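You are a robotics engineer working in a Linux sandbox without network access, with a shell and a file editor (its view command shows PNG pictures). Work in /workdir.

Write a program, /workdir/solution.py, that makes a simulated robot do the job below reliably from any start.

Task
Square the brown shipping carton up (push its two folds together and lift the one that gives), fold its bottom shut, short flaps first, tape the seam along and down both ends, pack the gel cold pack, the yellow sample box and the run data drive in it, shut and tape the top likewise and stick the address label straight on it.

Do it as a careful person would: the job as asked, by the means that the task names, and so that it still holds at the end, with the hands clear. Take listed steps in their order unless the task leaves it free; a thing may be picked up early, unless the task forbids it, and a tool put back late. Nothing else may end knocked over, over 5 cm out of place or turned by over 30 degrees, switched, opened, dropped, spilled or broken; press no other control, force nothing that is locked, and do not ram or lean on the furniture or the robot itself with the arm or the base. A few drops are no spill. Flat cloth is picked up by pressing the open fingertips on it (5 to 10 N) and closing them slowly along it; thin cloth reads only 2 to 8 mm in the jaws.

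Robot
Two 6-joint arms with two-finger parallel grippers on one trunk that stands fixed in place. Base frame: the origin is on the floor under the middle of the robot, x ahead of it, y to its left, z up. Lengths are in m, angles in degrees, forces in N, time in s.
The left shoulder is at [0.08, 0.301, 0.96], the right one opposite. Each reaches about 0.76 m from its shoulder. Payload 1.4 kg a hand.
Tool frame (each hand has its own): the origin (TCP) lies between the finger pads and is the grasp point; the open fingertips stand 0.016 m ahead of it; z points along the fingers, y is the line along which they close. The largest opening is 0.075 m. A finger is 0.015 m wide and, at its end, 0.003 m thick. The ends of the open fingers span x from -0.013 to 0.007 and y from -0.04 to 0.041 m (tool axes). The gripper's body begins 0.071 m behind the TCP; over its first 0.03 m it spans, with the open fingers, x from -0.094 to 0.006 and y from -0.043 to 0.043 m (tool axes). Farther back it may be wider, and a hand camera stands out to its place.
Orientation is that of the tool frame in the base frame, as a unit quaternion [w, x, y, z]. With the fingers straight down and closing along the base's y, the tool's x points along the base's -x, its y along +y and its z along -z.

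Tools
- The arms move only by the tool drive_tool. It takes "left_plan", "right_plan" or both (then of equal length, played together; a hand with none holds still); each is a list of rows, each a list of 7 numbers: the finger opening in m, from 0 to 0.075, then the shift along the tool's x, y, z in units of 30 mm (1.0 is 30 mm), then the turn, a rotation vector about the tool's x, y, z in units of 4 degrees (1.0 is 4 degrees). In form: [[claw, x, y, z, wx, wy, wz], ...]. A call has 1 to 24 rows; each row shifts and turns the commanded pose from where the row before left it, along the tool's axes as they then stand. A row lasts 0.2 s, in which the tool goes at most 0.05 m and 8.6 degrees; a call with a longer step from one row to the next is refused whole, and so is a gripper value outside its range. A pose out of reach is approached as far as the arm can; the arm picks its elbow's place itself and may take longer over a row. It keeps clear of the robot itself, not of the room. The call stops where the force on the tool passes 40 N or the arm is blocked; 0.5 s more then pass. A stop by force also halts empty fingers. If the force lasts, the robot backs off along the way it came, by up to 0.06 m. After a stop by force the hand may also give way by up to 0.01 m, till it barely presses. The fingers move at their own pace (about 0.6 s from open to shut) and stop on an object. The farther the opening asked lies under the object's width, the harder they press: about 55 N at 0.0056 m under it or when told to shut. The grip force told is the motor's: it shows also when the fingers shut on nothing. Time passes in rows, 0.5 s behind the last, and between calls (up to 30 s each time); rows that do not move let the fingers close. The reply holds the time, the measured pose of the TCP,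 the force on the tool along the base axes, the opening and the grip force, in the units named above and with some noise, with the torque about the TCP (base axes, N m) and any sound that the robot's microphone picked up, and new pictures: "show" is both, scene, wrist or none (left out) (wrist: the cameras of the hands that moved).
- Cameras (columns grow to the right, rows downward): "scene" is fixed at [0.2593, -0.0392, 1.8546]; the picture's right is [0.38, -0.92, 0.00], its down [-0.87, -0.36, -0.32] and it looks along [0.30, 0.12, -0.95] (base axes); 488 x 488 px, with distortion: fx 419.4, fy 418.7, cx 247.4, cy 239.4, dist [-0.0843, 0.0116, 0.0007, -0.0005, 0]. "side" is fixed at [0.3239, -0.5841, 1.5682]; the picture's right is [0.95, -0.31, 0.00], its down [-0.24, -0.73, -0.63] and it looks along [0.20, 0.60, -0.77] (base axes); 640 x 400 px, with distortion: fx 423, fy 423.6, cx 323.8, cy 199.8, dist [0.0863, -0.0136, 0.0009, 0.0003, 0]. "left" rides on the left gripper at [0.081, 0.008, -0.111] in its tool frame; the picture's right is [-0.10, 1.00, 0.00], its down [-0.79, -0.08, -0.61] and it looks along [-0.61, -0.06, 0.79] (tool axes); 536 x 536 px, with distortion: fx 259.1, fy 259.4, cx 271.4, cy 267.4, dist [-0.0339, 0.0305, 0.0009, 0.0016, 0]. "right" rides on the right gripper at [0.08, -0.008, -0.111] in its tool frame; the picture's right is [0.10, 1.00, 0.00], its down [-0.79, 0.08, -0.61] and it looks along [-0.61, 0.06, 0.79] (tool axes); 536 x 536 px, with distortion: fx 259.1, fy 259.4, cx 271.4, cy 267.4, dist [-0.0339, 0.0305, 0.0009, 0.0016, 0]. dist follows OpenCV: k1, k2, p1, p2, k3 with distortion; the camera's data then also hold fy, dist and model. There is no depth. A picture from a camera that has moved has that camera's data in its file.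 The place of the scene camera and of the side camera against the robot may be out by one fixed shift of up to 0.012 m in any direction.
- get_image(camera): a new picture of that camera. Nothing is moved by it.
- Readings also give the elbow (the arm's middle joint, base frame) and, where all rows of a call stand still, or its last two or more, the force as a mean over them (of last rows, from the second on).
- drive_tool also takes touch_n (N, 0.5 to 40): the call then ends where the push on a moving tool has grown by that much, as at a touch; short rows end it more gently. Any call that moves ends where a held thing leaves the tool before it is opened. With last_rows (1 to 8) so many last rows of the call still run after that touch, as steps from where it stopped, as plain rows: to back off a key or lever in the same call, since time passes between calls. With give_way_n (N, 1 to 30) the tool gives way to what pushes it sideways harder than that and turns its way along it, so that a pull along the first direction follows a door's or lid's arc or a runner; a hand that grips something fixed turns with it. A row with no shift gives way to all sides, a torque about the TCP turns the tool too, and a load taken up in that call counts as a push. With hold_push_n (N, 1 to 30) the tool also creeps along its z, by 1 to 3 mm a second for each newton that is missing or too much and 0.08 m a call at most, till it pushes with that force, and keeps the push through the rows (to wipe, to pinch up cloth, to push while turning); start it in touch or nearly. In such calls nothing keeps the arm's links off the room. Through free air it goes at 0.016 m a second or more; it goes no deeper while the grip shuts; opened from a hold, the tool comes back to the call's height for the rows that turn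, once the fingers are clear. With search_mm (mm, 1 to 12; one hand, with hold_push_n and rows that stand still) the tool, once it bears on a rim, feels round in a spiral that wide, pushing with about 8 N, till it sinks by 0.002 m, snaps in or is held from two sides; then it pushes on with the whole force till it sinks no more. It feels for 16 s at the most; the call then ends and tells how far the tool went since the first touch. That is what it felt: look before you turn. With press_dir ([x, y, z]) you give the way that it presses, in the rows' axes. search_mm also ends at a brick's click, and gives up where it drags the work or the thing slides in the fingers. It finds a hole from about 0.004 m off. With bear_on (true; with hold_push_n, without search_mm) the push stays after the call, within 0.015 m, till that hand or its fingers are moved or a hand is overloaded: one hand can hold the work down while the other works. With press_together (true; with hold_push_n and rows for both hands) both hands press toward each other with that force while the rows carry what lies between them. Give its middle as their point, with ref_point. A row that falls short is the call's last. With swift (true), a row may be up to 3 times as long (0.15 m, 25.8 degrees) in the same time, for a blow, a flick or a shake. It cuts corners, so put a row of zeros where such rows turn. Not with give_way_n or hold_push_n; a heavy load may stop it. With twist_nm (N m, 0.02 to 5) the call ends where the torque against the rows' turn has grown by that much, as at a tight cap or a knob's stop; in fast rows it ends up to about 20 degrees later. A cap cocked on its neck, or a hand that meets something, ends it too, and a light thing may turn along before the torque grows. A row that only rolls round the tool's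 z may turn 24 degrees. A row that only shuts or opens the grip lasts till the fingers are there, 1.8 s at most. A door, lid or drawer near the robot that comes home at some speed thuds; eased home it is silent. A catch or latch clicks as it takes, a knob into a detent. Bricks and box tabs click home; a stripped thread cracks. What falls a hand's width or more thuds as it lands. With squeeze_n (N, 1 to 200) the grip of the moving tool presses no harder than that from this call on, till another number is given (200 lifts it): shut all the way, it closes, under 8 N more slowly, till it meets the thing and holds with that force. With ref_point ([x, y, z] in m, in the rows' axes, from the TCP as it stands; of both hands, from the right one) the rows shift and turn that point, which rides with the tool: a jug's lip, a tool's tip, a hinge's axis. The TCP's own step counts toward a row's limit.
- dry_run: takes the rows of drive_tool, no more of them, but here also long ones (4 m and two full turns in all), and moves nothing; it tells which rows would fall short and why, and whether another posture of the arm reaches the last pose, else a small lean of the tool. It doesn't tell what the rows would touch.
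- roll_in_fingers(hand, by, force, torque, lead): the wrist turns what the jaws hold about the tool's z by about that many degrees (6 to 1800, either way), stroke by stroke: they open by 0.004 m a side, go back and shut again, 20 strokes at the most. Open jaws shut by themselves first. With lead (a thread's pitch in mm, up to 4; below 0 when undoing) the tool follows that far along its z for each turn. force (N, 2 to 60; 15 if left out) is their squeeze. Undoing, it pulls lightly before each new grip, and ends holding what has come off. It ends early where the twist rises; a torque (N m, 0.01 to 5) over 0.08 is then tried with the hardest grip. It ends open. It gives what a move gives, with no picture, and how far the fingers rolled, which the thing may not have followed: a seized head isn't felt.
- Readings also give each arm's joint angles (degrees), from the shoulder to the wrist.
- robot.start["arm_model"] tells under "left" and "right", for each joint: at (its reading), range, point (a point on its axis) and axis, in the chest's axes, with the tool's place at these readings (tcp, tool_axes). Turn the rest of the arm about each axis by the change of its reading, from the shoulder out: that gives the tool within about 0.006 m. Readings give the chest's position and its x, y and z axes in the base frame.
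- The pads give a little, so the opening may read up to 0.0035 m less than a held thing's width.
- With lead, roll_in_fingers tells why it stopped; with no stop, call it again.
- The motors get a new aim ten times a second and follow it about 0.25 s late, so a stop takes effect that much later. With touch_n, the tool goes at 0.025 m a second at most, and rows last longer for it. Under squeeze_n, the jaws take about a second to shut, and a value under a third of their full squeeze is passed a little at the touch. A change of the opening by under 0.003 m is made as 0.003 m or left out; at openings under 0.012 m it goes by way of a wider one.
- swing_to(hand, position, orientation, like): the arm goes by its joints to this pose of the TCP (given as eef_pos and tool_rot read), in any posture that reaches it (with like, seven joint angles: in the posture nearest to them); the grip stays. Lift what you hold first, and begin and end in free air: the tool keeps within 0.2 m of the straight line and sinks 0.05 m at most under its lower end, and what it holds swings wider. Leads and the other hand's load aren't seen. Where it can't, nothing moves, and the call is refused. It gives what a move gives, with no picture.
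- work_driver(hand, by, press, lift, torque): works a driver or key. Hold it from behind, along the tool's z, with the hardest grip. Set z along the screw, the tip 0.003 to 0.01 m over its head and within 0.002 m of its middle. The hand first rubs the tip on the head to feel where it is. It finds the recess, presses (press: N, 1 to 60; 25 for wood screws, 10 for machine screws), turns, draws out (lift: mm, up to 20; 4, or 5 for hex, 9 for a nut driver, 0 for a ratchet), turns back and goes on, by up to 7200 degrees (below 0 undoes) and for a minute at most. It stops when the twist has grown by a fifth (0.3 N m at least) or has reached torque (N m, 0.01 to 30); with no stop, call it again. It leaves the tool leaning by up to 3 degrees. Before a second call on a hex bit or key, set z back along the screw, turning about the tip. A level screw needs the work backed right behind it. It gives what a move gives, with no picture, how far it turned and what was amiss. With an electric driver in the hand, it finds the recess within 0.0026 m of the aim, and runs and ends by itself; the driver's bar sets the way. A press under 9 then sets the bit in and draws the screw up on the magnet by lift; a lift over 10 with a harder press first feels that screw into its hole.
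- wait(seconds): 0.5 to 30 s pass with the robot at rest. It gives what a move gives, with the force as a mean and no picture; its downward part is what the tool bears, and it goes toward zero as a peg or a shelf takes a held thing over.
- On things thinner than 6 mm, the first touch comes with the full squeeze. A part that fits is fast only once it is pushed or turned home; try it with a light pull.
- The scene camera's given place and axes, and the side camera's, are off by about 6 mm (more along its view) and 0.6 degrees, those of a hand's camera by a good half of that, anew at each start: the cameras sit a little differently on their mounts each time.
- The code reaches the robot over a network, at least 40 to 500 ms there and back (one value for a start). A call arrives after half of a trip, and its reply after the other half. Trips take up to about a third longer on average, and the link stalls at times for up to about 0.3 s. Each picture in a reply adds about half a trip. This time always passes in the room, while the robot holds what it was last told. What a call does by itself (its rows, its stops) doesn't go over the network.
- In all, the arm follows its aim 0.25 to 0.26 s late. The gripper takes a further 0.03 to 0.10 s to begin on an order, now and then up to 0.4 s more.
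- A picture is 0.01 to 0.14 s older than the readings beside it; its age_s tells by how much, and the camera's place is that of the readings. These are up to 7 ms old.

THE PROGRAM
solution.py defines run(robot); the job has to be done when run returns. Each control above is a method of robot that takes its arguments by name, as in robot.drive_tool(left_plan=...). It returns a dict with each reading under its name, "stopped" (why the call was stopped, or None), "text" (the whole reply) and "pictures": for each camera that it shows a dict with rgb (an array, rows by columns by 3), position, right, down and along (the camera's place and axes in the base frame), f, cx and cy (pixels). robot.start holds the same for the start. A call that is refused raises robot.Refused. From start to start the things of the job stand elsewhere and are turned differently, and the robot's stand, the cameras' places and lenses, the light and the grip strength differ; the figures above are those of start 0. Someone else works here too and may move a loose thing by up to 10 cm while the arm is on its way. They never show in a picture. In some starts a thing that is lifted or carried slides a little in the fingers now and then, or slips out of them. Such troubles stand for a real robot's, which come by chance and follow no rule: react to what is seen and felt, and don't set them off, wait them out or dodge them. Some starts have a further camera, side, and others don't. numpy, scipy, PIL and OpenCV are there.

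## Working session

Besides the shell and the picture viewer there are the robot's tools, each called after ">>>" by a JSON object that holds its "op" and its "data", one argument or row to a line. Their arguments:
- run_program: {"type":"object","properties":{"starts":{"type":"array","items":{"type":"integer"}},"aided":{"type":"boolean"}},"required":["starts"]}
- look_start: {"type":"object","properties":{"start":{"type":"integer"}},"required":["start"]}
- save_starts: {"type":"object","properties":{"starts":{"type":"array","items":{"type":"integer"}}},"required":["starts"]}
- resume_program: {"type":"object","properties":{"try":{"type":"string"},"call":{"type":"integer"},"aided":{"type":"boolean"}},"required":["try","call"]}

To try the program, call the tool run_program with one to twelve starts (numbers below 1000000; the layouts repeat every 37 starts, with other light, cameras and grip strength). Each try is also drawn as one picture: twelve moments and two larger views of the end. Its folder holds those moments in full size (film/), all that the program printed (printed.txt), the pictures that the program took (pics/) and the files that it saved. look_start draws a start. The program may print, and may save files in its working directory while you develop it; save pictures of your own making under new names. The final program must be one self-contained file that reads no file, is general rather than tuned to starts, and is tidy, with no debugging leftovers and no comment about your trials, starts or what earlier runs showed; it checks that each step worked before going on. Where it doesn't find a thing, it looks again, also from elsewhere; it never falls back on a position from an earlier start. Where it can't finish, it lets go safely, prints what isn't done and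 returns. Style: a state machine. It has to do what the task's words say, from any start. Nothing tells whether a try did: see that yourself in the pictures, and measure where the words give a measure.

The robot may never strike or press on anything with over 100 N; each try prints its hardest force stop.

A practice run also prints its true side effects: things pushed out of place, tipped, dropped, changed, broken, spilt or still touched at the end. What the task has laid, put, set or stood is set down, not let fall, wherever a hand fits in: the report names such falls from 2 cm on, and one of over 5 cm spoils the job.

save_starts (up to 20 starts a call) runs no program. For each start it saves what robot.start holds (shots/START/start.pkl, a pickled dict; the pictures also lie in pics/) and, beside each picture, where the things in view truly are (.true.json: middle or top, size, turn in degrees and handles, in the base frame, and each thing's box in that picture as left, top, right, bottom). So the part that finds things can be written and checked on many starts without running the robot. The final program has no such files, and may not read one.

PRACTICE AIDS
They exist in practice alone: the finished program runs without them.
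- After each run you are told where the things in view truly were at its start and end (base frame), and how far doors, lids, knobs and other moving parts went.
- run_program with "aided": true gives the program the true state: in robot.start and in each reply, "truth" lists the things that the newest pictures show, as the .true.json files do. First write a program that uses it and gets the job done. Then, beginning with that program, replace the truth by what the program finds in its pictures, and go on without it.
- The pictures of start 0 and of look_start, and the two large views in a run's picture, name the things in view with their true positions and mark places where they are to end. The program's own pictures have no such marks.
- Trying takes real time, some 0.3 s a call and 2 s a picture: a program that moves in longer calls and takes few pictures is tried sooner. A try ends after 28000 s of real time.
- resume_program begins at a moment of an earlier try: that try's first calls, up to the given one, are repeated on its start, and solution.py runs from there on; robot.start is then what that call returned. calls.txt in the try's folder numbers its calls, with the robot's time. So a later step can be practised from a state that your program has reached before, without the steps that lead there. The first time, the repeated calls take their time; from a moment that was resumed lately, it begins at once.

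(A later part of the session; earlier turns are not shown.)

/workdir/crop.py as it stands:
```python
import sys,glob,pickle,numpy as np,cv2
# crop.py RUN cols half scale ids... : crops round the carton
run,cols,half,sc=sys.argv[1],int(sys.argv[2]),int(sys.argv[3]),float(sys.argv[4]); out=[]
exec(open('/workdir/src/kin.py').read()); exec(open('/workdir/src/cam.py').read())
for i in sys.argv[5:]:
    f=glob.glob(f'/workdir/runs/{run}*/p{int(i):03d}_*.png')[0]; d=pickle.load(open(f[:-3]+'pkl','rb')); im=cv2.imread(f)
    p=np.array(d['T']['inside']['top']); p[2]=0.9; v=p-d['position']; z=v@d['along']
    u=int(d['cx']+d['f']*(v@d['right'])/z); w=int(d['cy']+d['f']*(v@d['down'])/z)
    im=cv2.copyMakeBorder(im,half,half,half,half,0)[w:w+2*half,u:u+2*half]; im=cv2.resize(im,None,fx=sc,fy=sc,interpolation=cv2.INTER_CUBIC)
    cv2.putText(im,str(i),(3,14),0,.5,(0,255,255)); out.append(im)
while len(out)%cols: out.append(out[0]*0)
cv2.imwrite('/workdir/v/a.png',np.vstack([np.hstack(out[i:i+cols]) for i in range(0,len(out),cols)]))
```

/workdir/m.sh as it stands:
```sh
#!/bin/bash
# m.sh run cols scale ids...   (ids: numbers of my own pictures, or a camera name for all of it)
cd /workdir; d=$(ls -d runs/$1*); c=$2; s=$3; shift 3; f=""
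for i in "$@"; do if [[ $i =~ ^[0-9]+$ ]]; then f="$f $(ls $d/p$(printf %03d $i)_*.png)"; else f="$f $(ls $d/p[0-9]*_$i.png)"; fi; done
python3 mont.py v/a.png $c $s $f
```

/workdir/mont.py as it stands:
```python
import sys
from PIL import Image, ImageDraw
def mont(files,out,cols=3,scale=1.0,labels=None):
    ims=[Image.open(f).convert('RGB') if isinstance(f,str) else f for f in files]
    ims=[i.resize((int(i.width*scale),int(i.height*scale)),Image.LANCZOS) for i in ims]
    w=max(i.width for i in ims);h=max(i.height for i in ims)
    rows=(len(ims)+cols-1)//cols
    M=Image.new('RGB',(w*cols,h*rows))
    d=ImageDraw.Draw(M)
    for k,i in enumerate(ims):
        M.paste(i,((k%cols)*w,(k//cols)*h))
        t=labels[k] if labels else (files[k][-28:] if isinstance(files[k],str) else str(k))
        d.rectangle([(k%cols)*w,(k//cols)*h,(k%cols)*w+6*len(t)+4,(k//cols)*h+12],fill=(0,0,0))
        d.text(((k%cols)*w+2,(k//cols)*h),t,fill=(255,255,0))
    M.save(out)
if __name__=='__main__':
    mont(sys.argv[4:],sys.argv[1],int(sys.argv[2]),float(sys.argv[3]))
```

```bash
cd /workdir && cat src/bench.py src/see.py src/things.py src/dev.py
```

```text
class Bench:
    """The arms, the cameras and what is known of the things on the table."""

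    def __init__(self, robot):
        FAULTS.update(both(lambda side: np.zeros(12)))
        self.room = Room()
        self.arms = Arms(robot, self.room)
        self.eyes = Eyes(self.arms)
        self.places, self.held, self.views = {}, {}, []
        self.carton, self.brink, self.doubted = None, None, False
        self.room.put("table", pose((0.7, 0, TABLE - 0.05)), (1.1, 2, 0.1))
        self.room.put("unseen low", pose((0.7, 0, TABLE)), (1, 2, 0.2))
        self.room.put("unseen far", pose((1.1, 0, TABLE)), (1, 2, 0.56))

    def note(self, name, F):
        self.places[name] = F
        self.room.swap(name, [(F @ pose(middle), size) for middle, size in BULK[name]])

    def note_carton(self, carton):
        self.carton = carton
        self.room.swap("carton", carton.blocks())

    def take_up(self, side, name, held, balls, weight=0.0, middle=(0, 0, 0), tip=None):
        """Note a thing as held: its frame in the tool's, and in its own frame its bulk, middle and working point."""
        self.held[side] = name, held
        self.room.drop(name)
        self.arms.carry(side, [(*apply(held, ball[:3]), ball[3]) for ball in balls], weight, apply(held, middle),
                        TIP if tip is None else apply(held, tip))

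    def let_go(self, side, opening):
        self.held.pop(side, None)
        self.arms.carry(side)
        self.arms.trim[side] = np.zeros(6)
        self.arms.relax(side)
        self.arms.grip(side, opening, squeeze_n=200)

    def withdraw(self):
        """Note where a thing has slipped out, and lift both hands off whatever they are near."""
        arms, lifts, targets = self.arms, np.arange(0, 0.23, 0.02), {}
        for side in filter(arms.emptied, SIDES):
            name, held = self.held.pop(side)
            arms.carry(side)
            self.note(name, on_table(spot(arms.at(side) @ held)))
        for side in SIDES:
            if side not in self.held and arms.width(side) > arms.claw[side] + 0.001:
                self.let_go(side, 0.07)
            T = np.array([moved(arms.at(side), lift * UP) for lift in lifts])
            Q, margin = ik_rows(side, T)
            gap = np.minimum(self.room.clearance(side, Q, arms.width(side)), 0.03)
            targets[side] = T[np.argmax(gap - lifts / 50 - (margin < min(0, margin[0])))]
        arms.move(targets, 0.012)

    def floor_room(self, spots, footprint, overhang, skip=()):
        """For each spot, how far the points of a footprint keep from other things and from hanging too far over."""
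        points = footprint @ spins(2, spots[:, 2]).transpose(0, 2, 1) + frames(spots)[:, None, :3, 3]
        inside = apply(inv(self.brink), points)[..., 0] + overhang
        return np.minimum(self.room.distance(points, ("table", "carton") + skip), inside).min(1)

    def stand_aside(self, *sides):
        self.arms.go({side: pose((0.2, 0.52 * SIGN[side], 1.02), aim(60 * SIGN[side], 10)) for side in sides})

    def look_at(self, point, sides, distance, swerve=0.0, dip=60.0):
        targets, balls = {}, both(self.arms.balls)
        for side in sides:
            other = balls[other_side(side)] if targets or len(sides) == 1 else None
            targets[side] = self.eyes.lookout(side, point, distance, -swerve * SIGN[side], dip, other)
            balls[side] = self.room.posed(side, targets[side], 0.075)
        self.arms.go(targets)
        return self.eyes.look(*sides)

    def calibrate(self):
        """Find the flat carton and measure the arms and cameras against it."""
        for swerve in (10, 30, -10):
            views = self.look_at(vec(0.45, 0.05, TABLE), SIDES, 0.45, swerve)
            self.stand_aside(*SIDES)
            before = self.eyes.overview()
            sightings = (find(some, THINGS["flat carton"], vec(0.45, 0.1, 0), vec(0.25, 0.3, 70))
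                         for some in (before, views[:1], views[1:]))
            carton = next((F for F in sightings if F is not None), None)
            if carton is None:
                continue
            for side in SIDES:
                views += self.eyes.tour(side, apply(carton, (0, -0.085, 0.01)), 6)
                self.stand_aside(side)
            after = self.eyes.overview()
            again = find(after, THINGS["flat carton"], spot(carton), vec(0.12, 0.12, 30))
            log('carton', spot(carton), again is not None and spot(again)) #D
            if (again is None or np.abs(again - carton)[:2, 3].max() < 0.006) and self.eyes.calibrate(views + after, carton):
                self.note_carton(find_carton(views + after, Tube(spot(carton), (2,)))[0])
                return views + after
        raise GiveUp("the flat carton wasn't seen well enough")

    def survey(self):
        views = self.calibrate()
        self.brink, fixed = find_brink(views), views[-len(self.eyes.fixed):]
        log('brink', spot(self.brink), *find_brink.last) #D
        areas = [(["leaflet"], SIDES, vec(0.7, 0.1, 0), vec(0.2, 0.3, 35)),
                 (list(SIZES), ["left"], vec(0.45, 0.5, 0), vec(0.3, 0.3, 90)),
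                 (["tape gun", "address label"], ["right"], vec(0.42, -0.36, 0), vec(0.27, 0.3, 50))]
        for names, sides, centre, span in areas:
            for swerve, dip in ((10, 70), (35, 60), (-25, 60)):
                near = self.look_at(vec(*centre[:2], TABLE), sides, 0.48, swerve, dip)
                for name in names:
                    F = find(fixed + near, THINGS[name], centre, span)
                    self.told(name, F) #D
                    if F is not None:
                        self.note(name, F)
                names = [name for name in names if name not in self.places]
                if not names:
                    break
            else:
                raise GiveUp("the %s wasn't found" % names[0])
        self.note("tool board", self.places["address label"])
        self.note("goods board", self.places["yellow sample box"])
        self.room.drop("unseen")

    def sight(self, name, side):
        """Look at a thing from near by, with the hand that is to take it; farther round if it isn't there."""
        centre = spot(self.places[name])
        for swerve, dip, distance, span in ((0, 75, 0.3, (0.02, 0.02, 15)), (0, 75, 0.45, (0.13, 0.13, 180)),
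                                            (35, 60, 0.48, (0.2, 0.2, 180)), (-35, 60, 0.48, (0.2, 0.2, 180))):
            views = self.look_at(self.places[name][:3, 3], [side], distance, swerve, dip) + self.eyes.overview()
            for some in (views, views[:1]):
                F = find(some, THINGS[name], centre, vec(*span))
                self.told(name, F) #D
                if F is not None:
                    self.note(name, F)
                    return F
        raise GiveUp("the %s wasn't found again" % name)

    def see_carton(self, *guesses):
        """Look at the carton with all cameras and note which of the guesses it is, and where."""
        guesses, views = guesses or [self.carton], []
        for swerve, dip in ((25, 45), (0, 60), (45, 35)):
            free = [side for side in SIDES if not len(self.room.load[side])]
            views += self.look_at(guesses[0].polygons().mean((0, 1)), free, 0.47, swerve, dip) + self.eyes.overview()
            for span in (None, vec(0.13, 0.13, 50)):
                carton, share = max((find_carton(views, guess, span) for guess in guesses), key=lambda found: found[1])
                carton, share = find_carton(views, carton)
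                self.told_carton(carton, share) #D
                if share > (0.65 if span is None else 0.5):
                    self.note_carton(carton)
                    self.views = views
                    return carton
        raise GiveUp("the carton wasn't recognised")

    def approach(self, targets, name="carton"):
        """Go to poses close to a thing, and make sure that it is still there. A doubt is raised only once in a row."""
        self.arms.go(targets)
        marks, F = (card_marks(self.carton), on_table(self.carton.spot)) if name == "carton" else (THINGS[name].marks, self.places[name])
        views = self.eyes.overview(*targets)
        here, best = (search(views, marks, spot(F), span, (0.02, 15))[1] for span in (np.zeros(3), vec(0.11, 0.11, 30)))
        log('glance', name, 'p%d' % DEV['pic'], here, best) #D
        self.doubted = best > 1.1 * here and not self.doubted
        if self.doubted:
            raise Again("the %s has been moved" % name)


def on_table(x):
    return pose((x[0], x[1], TABLE), rz(x[2]))


def frames(spots):
    return poses(spots * (1, 1, 0) + TABLE * UP, spins(2, spots[:, 2]))


def spot(T):
    return vec(T[0, 3], T[1, 3], heading(T[:3, 0]))


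def showing(views, colour, points):
    """For each point, how much of a colour the pictures show there, and how many of them show the point."""
    total = count = 0
    for view in views:
        uv, seen = view.project(points)
        total, count = total + seen * view.like(colour)[view.index(uv)], count + seen
    return (total + 0.1) / (count + 0.3), count


def search(views, marks, centre, span, grain):
    """The spot on the table within a span round a centre where a thing's marks best meet their colours."""
    random, grain = np.random.default_rng(0), vec(grain[0], *grain)
    X = centre + span * random.uniform(-1, 1, (int(np.prod(2 * np.asarray(span) / grain + 1)) + 100, 3))
    for shrink in (0.7, 0.5, 0.3, 0.15, 0.07, 0):
        R, places = spins(2, X[:, 2]).transpose(0, 2, 1), X[:, None] * (1, 1, 0) + TABLE * UP
        shares = [showing(views, colour, points @ R + places)[0].mean(1) for colour, points in marks]
        score = np.exp(np.log(shares).mean(0))
        best = X[np.argsort(-score)[:30]]
        X = np.vstack([best, np.repeat(best, 12, 0) + random.normal(0, shrink, (360, 3)) * np.minimum(grain, span)])
    return best[0], score.max()


def outline(polygons, count=8):
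    """Samples along the sides of polygons: for each the point, one a little along and one a little inside."""
    sides = (np.roll(polygons, -1, 1) - polygons)[:, :, None]
    count = max(1, 4 * count // polygons.shape[1])
    p = polygons[:, :, None] + sides * ((np.arange(count) + 0.5) / count)[:, None]
    return np.stack([p, p + 0.01 * sides, p + 0.01 * (polygons.mean(1)[:, None, None] - p)], 3).reshape(-1, 3, 3)


def find_edges(view, T, colour, polygons, reach):
    """Where a colour ends near the silhouette of polygons: which samples, their pixels, normals and weights."""
    uv, seen = view.project(outline(polygons), T)
    normal = (uv[:, 1] - uv[:, 0])[:, ::-1] * (1, -1)
    normal *= -np.sign(((uv[:, 2] - uv[:, 0]) * normal).sum(1, keepdims=True))
    normal /= np.linalg.norm(normal, axis=1, keepdims=True) + 1e-9
    which = np.flatnonzero(seen[:, 0] & ~view.cover(polygons, T)[view.index(uv[:, 0] + 2.2 * normal)])
    uv, normal, t = uv[which, 0], normal[which], np.arange(-reach - 3, reach + 4)
    if not len(which):
        return which, uv, normal, np.zeros(0)
    grid = (uv[:, None] + normal[:, None] * t[:, None]).astype(np.float32)
    strip = cv2.remap(view.rgb, grid[..., 0], grid[..., 1], cv2.INTER_LINEAR, borderMode=cv2.BORDER_REPLICATE)
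    like, slope = likeness(strip, colour), np.linalg.norm(np.gradient(strip.astype(float), axis=1), axis=2)
    contrast = np.maximum((like[:, :-6] + like[:, 1:-5]) / 2 - np.minimum(like[:, 5:-1], like[:, 6:]), 0)
    score = contrast * slope[:, 3:-3] * np.exp(-0.7 * (t[3:-3] / reach) ** 2) * view.clear[view.index(grid[:, 6:])]
    rows, best = np.arange(len(uv)), score.argmax(1)
    before, peak, after = (slope[rows, best + k] for k in (2, 3, 4))
    shift = best - reach + np.clip((after - before) / (2 * np.maximum(2 * peak - before - after, 1e-3)), -1, 1)
    weight = (contrast[rows, best] > 0.25) * np.clip(score[rows, best] / 8 - 0.2, 0, 1)
    return which, uv + normal * shift[:, None], normal, weight


def fit_edges(scene, x, spread, reaches):
    """Bend unknowns, each within about its spread, till silhouettes lie on the pictures' edges.

    scene(x) lists (view, its pose, colour, polygons). Gives the unknowns, the doubt left in each, and the share of
    the visible silhouettes that lies on an edge.
    """
    middle, spread = np.array(x, float), np.asarray(spread, float)
    x = middle.copy()

    def misses(x):
        return np.concatenate([((view.project(outline(polygons)[which, 0], T)[0] - pixels) * normal).sum(1)
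                               for (view, T, _, polygons), (which, pixels, normal, _) in zip(scene(x), found)])

    for reach in reaches:
        found = [find_edges(*entry, reach) for entry in scene(x)]
        weight, miss = np.concatenate([edges[3] for edges in found]), misses(x)
        J = np.column_stack([misses(x + d) - miss for d in np.diag(spread * 1e-3)]) * 1e3
        step, scale = np.zeros(len(x)), max(1.0, reach / 5)
        for _ in range(6):
            w = weight / (scale ** 2 + (miss + J @ step) ** 2) / 3
            step = np.linalg.solve(J.T * w @ J + np.eye(len(x)), (middle - x) / spread - J.T * w @ miss)
        x, miss = x + step * spread, miss + J @ step
    doubt = np.sqrt(np.diag(np.linalg.inv(J.T * w @ J + np.eye(len(x))))) * spread
    return x, doubt, ((weight > 0) & (np.abs(miss) < 2.5)).sum() / max(len(miss), 1)


def find(views, thing, centre, span):
    """The frame on the table of a thing that lies within a span round a spot, or None."""
    x, score = search(views, thing.marks, centre, span, thing.grain)
    x, doubt, share = fit_edges(lambda x: [(view, view.T, colour, apply(on_table(x), polygons))
                                           for view in views for colour, polygons in thing.parts],
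                                x, (0.01, 0.01, 6), (9, 8, 5, 4, 3))
    find.last = x, score, doubt, share #D
    return on_table(x) if score > thing.least and share > 0.3 else None


def find_brink(views):
    """The frame of the table's front edge: the line on its top that shows as an edge in all the pictures."""
    X = np.array([(x, 0, yaw) for x in np.arange(0.14, 0.44, 0.004) for yaw in np.arange(-12, 12.1, 0.75)])
    pairs = np.array([[(x, y, 0) for y in np.arange(-0.5, 0.5, 0.025)] for x in (-0.006, 0.006)])
    points = np.array([apply(on_table(x), pairs) for x in X])
    total, count = 0, 100
    for view in views:
        uv, seen = view.project(points)
        grey = np.log(cv2.GaussianBlur(view.rgb.mean(2), (0, 0), 1) + 15)[view.index(uv)]
        seen = (seen & (view.like("card")[view.index(uv)] < 0.3)).all(1)
        total, count = total + (seen * np.minimum(np.abs(grey[:, 0] - grey[:, 1]), 0.4)).sum(1), count + seen.sum(1)
    find_brink.last = (total / count).max(), np.median(total / count) #D
    return on_table(X[np.argmax(total / count)])


# What a thing looks like in its frame on the table: points with their colours, polygons whose silhouette is the
# border of a colour, how finely (m, degrees) it has to be searched for, and the least score that counts as found.
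Thing = namedtuple("Thing", "marks parts grain least")


def rectangle(x0, x1, y0, y1, z):
    return np.array([[(x0, y0, z), (x1, y0, z), (x1, y1, z), (x0, y1, z)]])


def plate(length, width, z):
    return rectangle(-length / 2, length / 2, -width / 2, width / 2, z)


def disc(x, y, z, radius):
    return np.array([[(x + radius * cos(a), y + radius * sin(a), z) for a in range(0, 360, 18)]])


def prism(top, foot):
    """The upright faces under a polygon."""
    a, b = top[0], np.roll(top[0], -1, 0)
    return np.stack([a, b, b * (1, 1, 0) + foot * UP, a * (1, 1, 0) + foot * UP], 1)


def solid(top, foot):
    return np.concatenate([top, prism(top, foot)])


def around(polygons, count=4):
    return outline(polygons, count)[:, 0]


def flat_carton():
    """The frame is that of the front wall, which lies underneath; the left wall and the back wall lie on top."""
    panels = np.concatenate([rectangle(-0.051, 0.051, -0.291, -0.05, 0), rectangle(-0.051, 0.051, -0.05, 0.121, 0),
                             rectangle(-0.1372, 0.1372, -0.2876, -0.0527, 0), rectangle(-0.1335, 0.1335, -0.0472, 0.1173, 0)])
    panels[..., 2] = 0.0137 - 0.035 * np.maximum(panels[..., 1] + 0.05, 0)
    marks = [("lit card", around(rectangle(-0.12, 0.12, -0.275, 0.105, 0.012), 8)),
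             ("lit card", around(rectangle(-0.06, 0.06, -0.2, 0.03, 0.012))),
             ("plain", around(rectangle(-0.16, 0.16, -0.31, 0.14, 0.005), 8))]
    return Thing(marks, [("lit card", panels)], (0.03, 12), 0.6)


def labelled_block(colour, length, width, height):
    top = BOARD + height
    marks = [(colour, around(plate(length - 0.014, width - 0.01, top))), ("white", around(plate(0.62 * length, 0.028, top), 3)),
             ("grey", around(plate(length + 0.04, width + 0.025, BOARD), 3))]
    parts = [("white", plate(0.71 * length, 0.0375, top + 0.001)), (colour, solid(plate(length - 0.004, width - 0.002, top), BOARD))]
    return Thing(marks, parts, (0.012, 20), 0.5)


def tape_gun():
    """The frame lies under the middle of the handle, with x toward the nose."""
    hub, handle = disc(0.13, 0.027, 0.0595, 0.0375), rectangle(-0.059, 0.069, -0.01, 0.01, 0.0505)
    marks = [("blue", around(disc(0.13, 0.027, 0.059, 0.027))), ("orange", around(disc(0.13, 0.027, 0.058, 0.046))),
             ("blue", around(rectangle(-0.05, 0.06, -0.004, 0.004, 0.05)))]
    return Thing(marks, [("blue", hub), ("blue", solid(handle, 0.019))], (0.015, 12), 0.42)


def label_on_feeder():
    marks = [("white", around(rectangle(0.012, 0.05, -0.032, 0.032, LABEL_HEIGHT))),
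             ("white", around(plate(0.107, 0.069, LABEL_HEIGHT))),
             ("blue", around(rectangle(-0.009, 0.001, -0.028, 0.028, LABEL_HEIGHT))),
             ("dark", around(rectangle(-0.015, 0.07, -0.048, 0.048, LABEL_HEIGHT))[:12])]
    return Thing(marks, [("white", plate(0.114, 0.076, LABEL_HEIGHT))], (0.01, 15), 0.45)


def leaflet():
    """The frame lies at the middle of the foot of the printed face, which leans back along x."""
    def face(inset):
        height = np.array([inset, 0.265 - inset, 0.265 - inset, inset])
        return np.column_stack([height * LEAN, vec(-1, -1, 1, 1) * (0.21 - inset), height])[None]

    marks = [("paper", around(face(0.008), 6)), ("dark", around(rectangle(-0.02, -0.008, -0.23, 0.23, 0), 6))]
    return Thing(marks, [("paper", face(0))], (0.015, 6), 0.5)


BOARD, LABEL_HEIGHT, LEAN = 0.005, 0.081, 0.54
SIZES = {"gel cold pack": vec(0.115, 0.056, 0.024), "yellow sample box": vec(0.085, 0.056, 0.04),
         "run data drive": vec(0.11, 0.054, 0.018)}
THINGS = {name: labelled_block(colour, *SIZES[name]) for name, colour in zip(SIZES, ("blue", "yellow", "dark"))}
THINGS.update({"flat carton": flat_carton(), "tape gun": tape_gun(), "address label": label_on_feeder(), "leaflet": leaflet()})

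# Blocks (middle, size) that fill each thing, in its frame.
BULK = {name: [((0, 0, BOARD + size[2] / 2), size)] for name, size in SIZES.items()}
BULK["tool board"] = [((0.055, 0.075, 0), (0.34, 0.29, 2 * BOARD))]
BULK["goods board"] = [((0, 0, 0), (0.18, 0.28, 2 * BOARD))]
BULK["tape gun"] = [((0.005, 0, 0.034), (0.13, 0.024, 0.035)), ((0.13, 0.027, 0.034), (0.1, 0.1, 0.058)),
                    ((0.21, -0.02, 0.034), (0.08, 0.05, 0.058))]
BULK["address label"] = [((0.026, 0, 0.042), (0.12, 0.12, 0.078)), ((0, 0, LABEL_HEIGHT), (0.114, 0.076, 0.002))]
BULK["leaflet"] = [((0.1 + 0.012 * i, 0, 0.022 + 0.044 * i), (0.19 - 0.024 * i, 0.42, 0.044)) for i in range(6)]


import pickle, time, base64, zlib, traceback
from PIL import Image
LOG = open('log.txt', 'w'); DEV = dict(n=0, pic=0, T={}, fresh={})
def log(*a):
    print(*[np.round(x, 3).tolist() if isinstance(x, np.ndarray) else (round(float(x), 3) if isinstance(x, (float, np.floating)) else x) for x in a], file=LOG, flush=True)
_call = Arms.call
def call(s, name, **a):
    try: r = _call(s, name, **a)
    except s.robot.Refused as e: log('  >>refused', name, str(e)[:150]); raise
    DEV['n'] += 1
    for t in r.get('truth', []): k = t['name'].replace('brown shipping carton ', ''); DEV['T'][k] = t; DEV['fresh'][k] = DEV['n']
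    extra = [l for l in r['text'].split('\n') if not l.startswith(('time', 'left_', 'right_', 'chest', 'stops so')) and 'allow a turn' not in l and l != 'heard: rip']
    if extra and name != 'get_image': log('  >>#%d' % DEV['n'], [e[:200] for e in extra])
    for c, p in (r.get('pictures') or {}).items():
        DEV['pic'] += 1; f = 'p%03d_%s' % (DEV['pic'], c); Image.fromarray(p['rgb']).save(f + '.png', compress_level=1)
        pickle.dump(dict({k: v for k, v in p.items() if k != 'rgb'}, r={k: v for k, v in s.reply.items() if k not in ('pictures', 'arm_model')}, T=DEV['T'], fresh=DEV['fresh'], n=DEV['n'], state=DEV.get('state'), faults=FAULTS, mount=DEV['job'].bench.eyes.mount, load=s.room.load), open(f + '.pkl', 'wb'))
    return r
Arms.call = call
def true_spot(n):
    T = DEV['T']; k = {'flat carton': 'brown shipping carton', 'tape gun': 'blue tape gun', 'leaflet': 'carton leaflet'}.get(n, n)
    if k not in T or DEV['fresh'][k] < DEV['n'] - 4: return None
    t = T[k]
    if n == 'tape gun': return vec(*t['handles'][0][:2], heading(np.array(t['centre']) - t['handles'][0]) - 10.5)
    x = vec(*t['centre'][:2], t['yaw'] + (0 if n in SIZES else 90))
    return spot(on_table(x) @ pose((-0.091, 0, 0))) if n == 'leaflet' else x
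def told(s, n, F):
    x, score, doubt, share = find.last; t = true_spot(n); e = None if t is None else vec(*(x - t)[:2] * 1000, wrap(x[2] - t[2], 180)).round()
    log('!! find' if F is None or (e is not None and np.abs(e).max() > 7) else 'find', n, 'p%d' % DEV['pic'], x, 'err', e, round(float(score), 2), round(float(share), 2), F is not None)
Bench.told = told

def true_carton():
    """(description, frame of the wall centre with x toward the top flaps)"""
    T = DEV['T']; f = lambda n: round(T[n]['now']) if n in T and DEV['fresh'][n] > DEV['n'] - 5 else None
    if 'back wall' not in T: return []
    c = T['brown shipping carton']; i = T.get('inside'); o = ['wall', f('back wall') and 180 - f('back wall')]
    if c['centre'][2] < 0.76: o = ['front', vec(*c['centre'][:2], wrap(c['yaw'] + 90, 180))] + o
    elif i: o = ['in', vec(*i['top'], wrap(i['yaw'] + 90 - 30, 180) + 30), 'tilt', c.get('tilt')] + o
    for e in ('bottom', 'top'):
        a = [f('%s %s flap' % (n, e)) for n in ('left', 'right', 'front', 'back')]
        if any(a): o += [e[0], a]
    return o
def told_carton(s, c, share): log('SEE', 'p%d' % DEV['pic'], type(c).__name__, c.spot, np.round(c.angles), round(float(share), 2), '|', *true_carton())
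def peek(s, tag, picture=True):
    a, B = s.arms, s.carton.frame
    if not DEV.get('peek') or DEV['state'] not in DEV['peek']: return
    if picture: a.call('get_image', camera=s.eyes.fixed[-1])
    log('  ', tag, *[x for k in SIDES for x in (k[0], (apply(inv(B), a.point(k)) * 1000).round(), (B[:3, :3].T @ a.spring(k)).round())], *(['p%d' % DEV['pic']] + true_carton() if picture else []))
Bench.told_carton, Bench.peek = told_carton, peek
def told_item(s, n):
    b = s.bench; b.eyes.look('left', 'scene'); t = DEV['T'][n]; B = b.carton.frame
    log('item', n[:6], 'p%d' % DEV['pic'], (apply(inv(B), t['centre']) * 1000).round(), 'yaw', round(wrap(t['yaw'] - b.carton.spot[2] - 90, 180)), 'tilt', t.get('tilt'), t.get('foot_top_z'), 'tcp', (apply(inv(B), s.arms.at('left')[:3, 3]) * 1000).round(), s.arms.spring('left').round(), DEV['n'] - DEV['fresh'][n], *true_carton()[:2])
def told_label(s, tag):
    b = s.bench; b.eyes.look('right', b.eyes.fixed[-1]); t = DEV['T']['address label']; B = b.carton.frame if tag not in ('pinched', 'out') else b.places['address label']
    log('label', tag, 'p%d' % DEV['pic'], (apply(inv(B), t['centre']) * 1000).round(), 'yaw', round(wrap(t['yaw'] - heading(B[:3, 0]), 90)), 'tilt', t.get('tilt'), 'tcp', (apply(inv(B), s.arms.at('right')[:3, 3]) * 1000).round(), s.arms.width('right'), s.arms.spring('right').round(), DEV['n'] - DEV['fresh']['address label'])
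Packer.told, Labeller.told = told_item, told_label
def parts(job): return dict(job=job, bench=job.bench, arms=job.arms, room=job.bench.room, eyes=job.bench.eyes, **{k: v for k, v in vars(job).items() if k in ('gun', 'packer', 'labeller', 'taper')})
def plain(v): return not (hasattr(v, '__dict__') and not isinstance(v, (dict, tuple)))
def snapshot(job):
    d = {n: {k: (('@', type(v).__name__, tuple(v)) if isinstance(v, Carton) else v) for k, v in vars(o).items() if plain(v) and k not in ('reply', 'robot', 'views', 'entries')} for n, o in parts(job).items()}
    return pickle.dumps((d, FAULTS, {k: v for k, v in DEV.items() if k in ('n', 'pic', 'T', 'fresh', 'state')}))
def restore(job, data):
    d, faults, dev = pickle.loads(data); FAULTS.update(faults); DEV.update(dev)
    for n, o in parts(job).items():
        for k, v in d.get(n, {}).items(): setattr(o, k, globals()[v[1]](*v[2]) if isinstance(v, tuple) and len(v) == 3 and isinstance(v[0], str) else v)
    return dev['state']
def dev_run(robot, saved=None, stop=(), peek=(), first=None, again=0, most=3):
    DEV['job'] = job = Job(robot); state = 'survey'; t0 = time.time()
    if saved: state = restore(job, zlib.decompress(base64.b64decode(saved)))
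    state = first or state; DEV['peek'] = peek; DEV['again'] = again
    try:
        while state != 'done':
            DEV['state'] = state; open('s%04d_%s.pk' % (DEV['n'], state), 'wb').write(snapshot(job))
            log('STATE', state, '#%d' % DEV['n'], 'sim', round(job.arms.reply['time']), 'real', round(time.time() - t0), 'cpu', round(time.process_time()))
            if state in stop or job.visits[state] >= most + 3 * (state == 'square'): break
            state = job.step(state)
    except Exception: log('!! END', traceback.format_exc()[-500:])
    log('END', state, '#%d' % DEV['n'], 'real', round(time.time() - t0))
```

```bash
cd /workdir && ./m.sh 076 4 0.6 278 280 284 289 291 295 290 298
```

```text
(no output)
```

View /workdir/v/a.png

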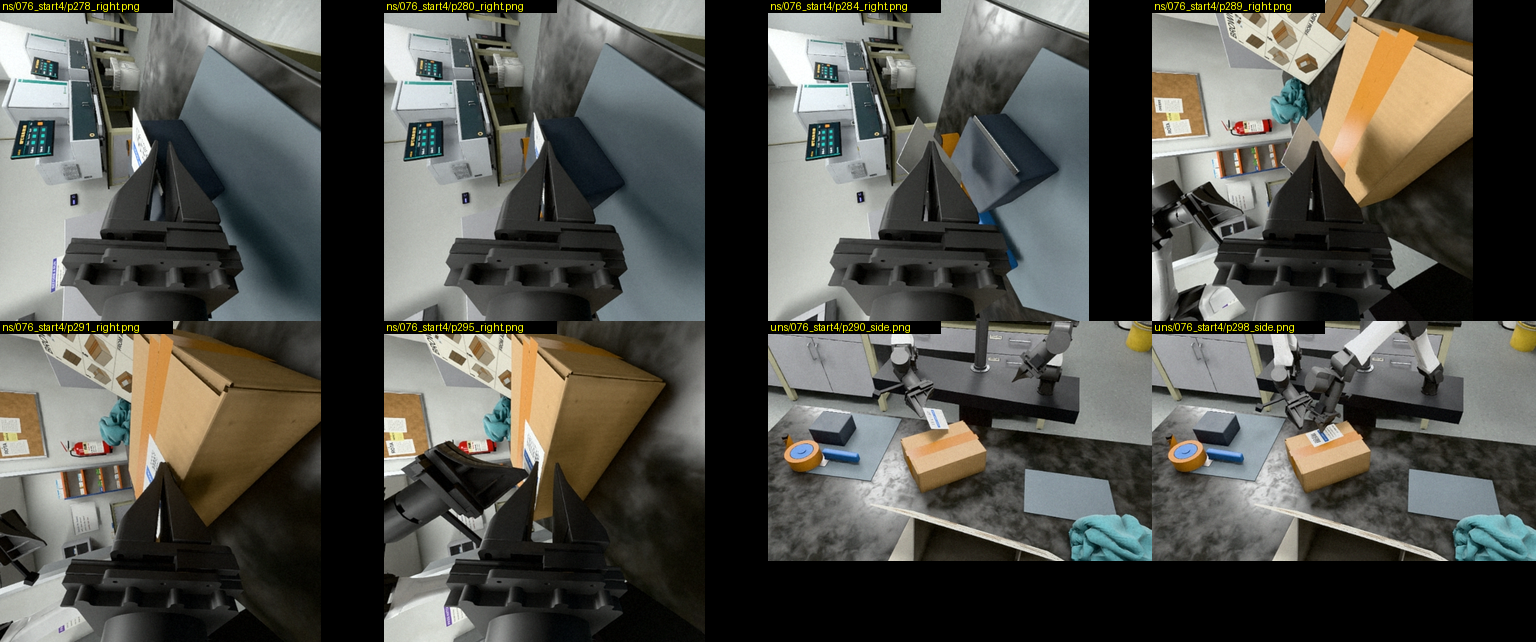

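```bash
cd /workdir && ls runs/076_start4/p2[6-7]*.png runs/076_start4/p3*.png; python3 crop.py 076 3 110 2.2 268 269 270 271 299 300 2>&1 | tail -3
```

```text
runs/076_start4/p260_left.png
runs/076_start4/p261_right.png
runs/076_start4/p262_scene.png
runs/076_start4/p263_side.png
runs/076_start4/p264_scene.png
runs/076_start4/p265_side.png
runs/076_start4/p266_left.png
runs/076_start4/p267_right.png
runs/076_start4/p268_left.png
runs/076_start4/p269_right.png
runs/076_start4/p270_scene.png
runs/076_start4/p271_side.png
runs/076_start4/p272_right.png
runs/076_start4/p273_scene.png
runs/076_start4/p274_side.png
runs/076_start4/p275_scene.png
runs/076_start4/p276_side.png
runs/076_start4/p277_right.png
runs/076_start4/p278_right.png
runs/076_start4/p279_side.png
runs/076_start4/p300_scene.png
runs/076_start4/p301_side.png
runs/076_start4/p302_scene.png
runs/076_start4/p303_side.png
runs/076_start4/p304_right.png
                                                                               ~~~~~~~~~~^^^^^^^^^^^^^^^^^^^^^^^^^^^^^^^^^^^^^^^^^^^^^^^^^^^
cv2.error: OpenCV(4.12.0) /io/opencv/modules/imgproc/src/resize.cpp:4208: error: (-215:Assertion failed) !ssize.empty() in function 'resize'
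```

View /workdir/v/a.png

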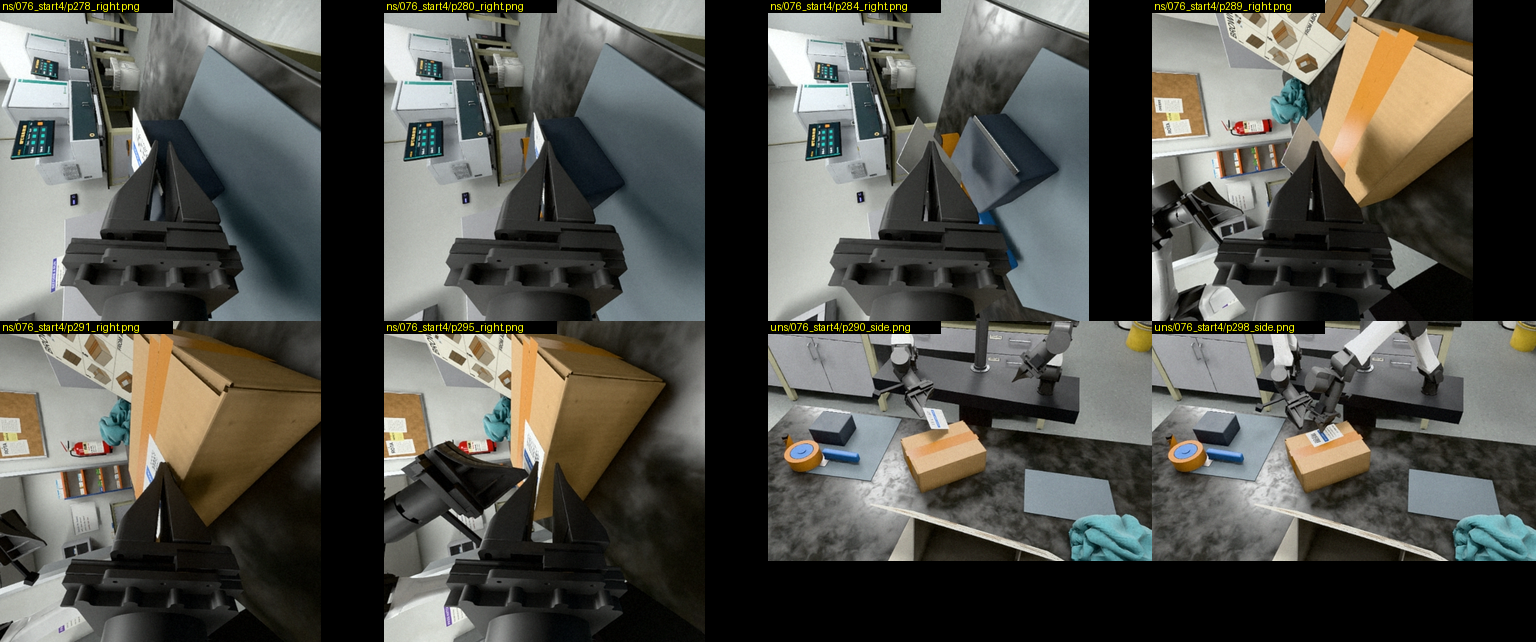

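```bash
cd /workdir && python3 - <<'E'
import cv2,numpy as np
d='runs/076_start4/'
a=[cv2.imread(d+f) for f in ('p268_left.png','p269_right.png','p300_scene.png','p301_side.png')]
c=[a[0][170:370,170:370],a[1][170:370,170:370],a[2][190:390,160:360],a[3][130:330,200:400]]
cv2.imwrite('v/a.png',np.hstack([cv2.resize(x,None,fx=2,fy=2,interpolation=cv2.INTER_CUBIC) for x in c]))
E
```

```text
(no output)
```

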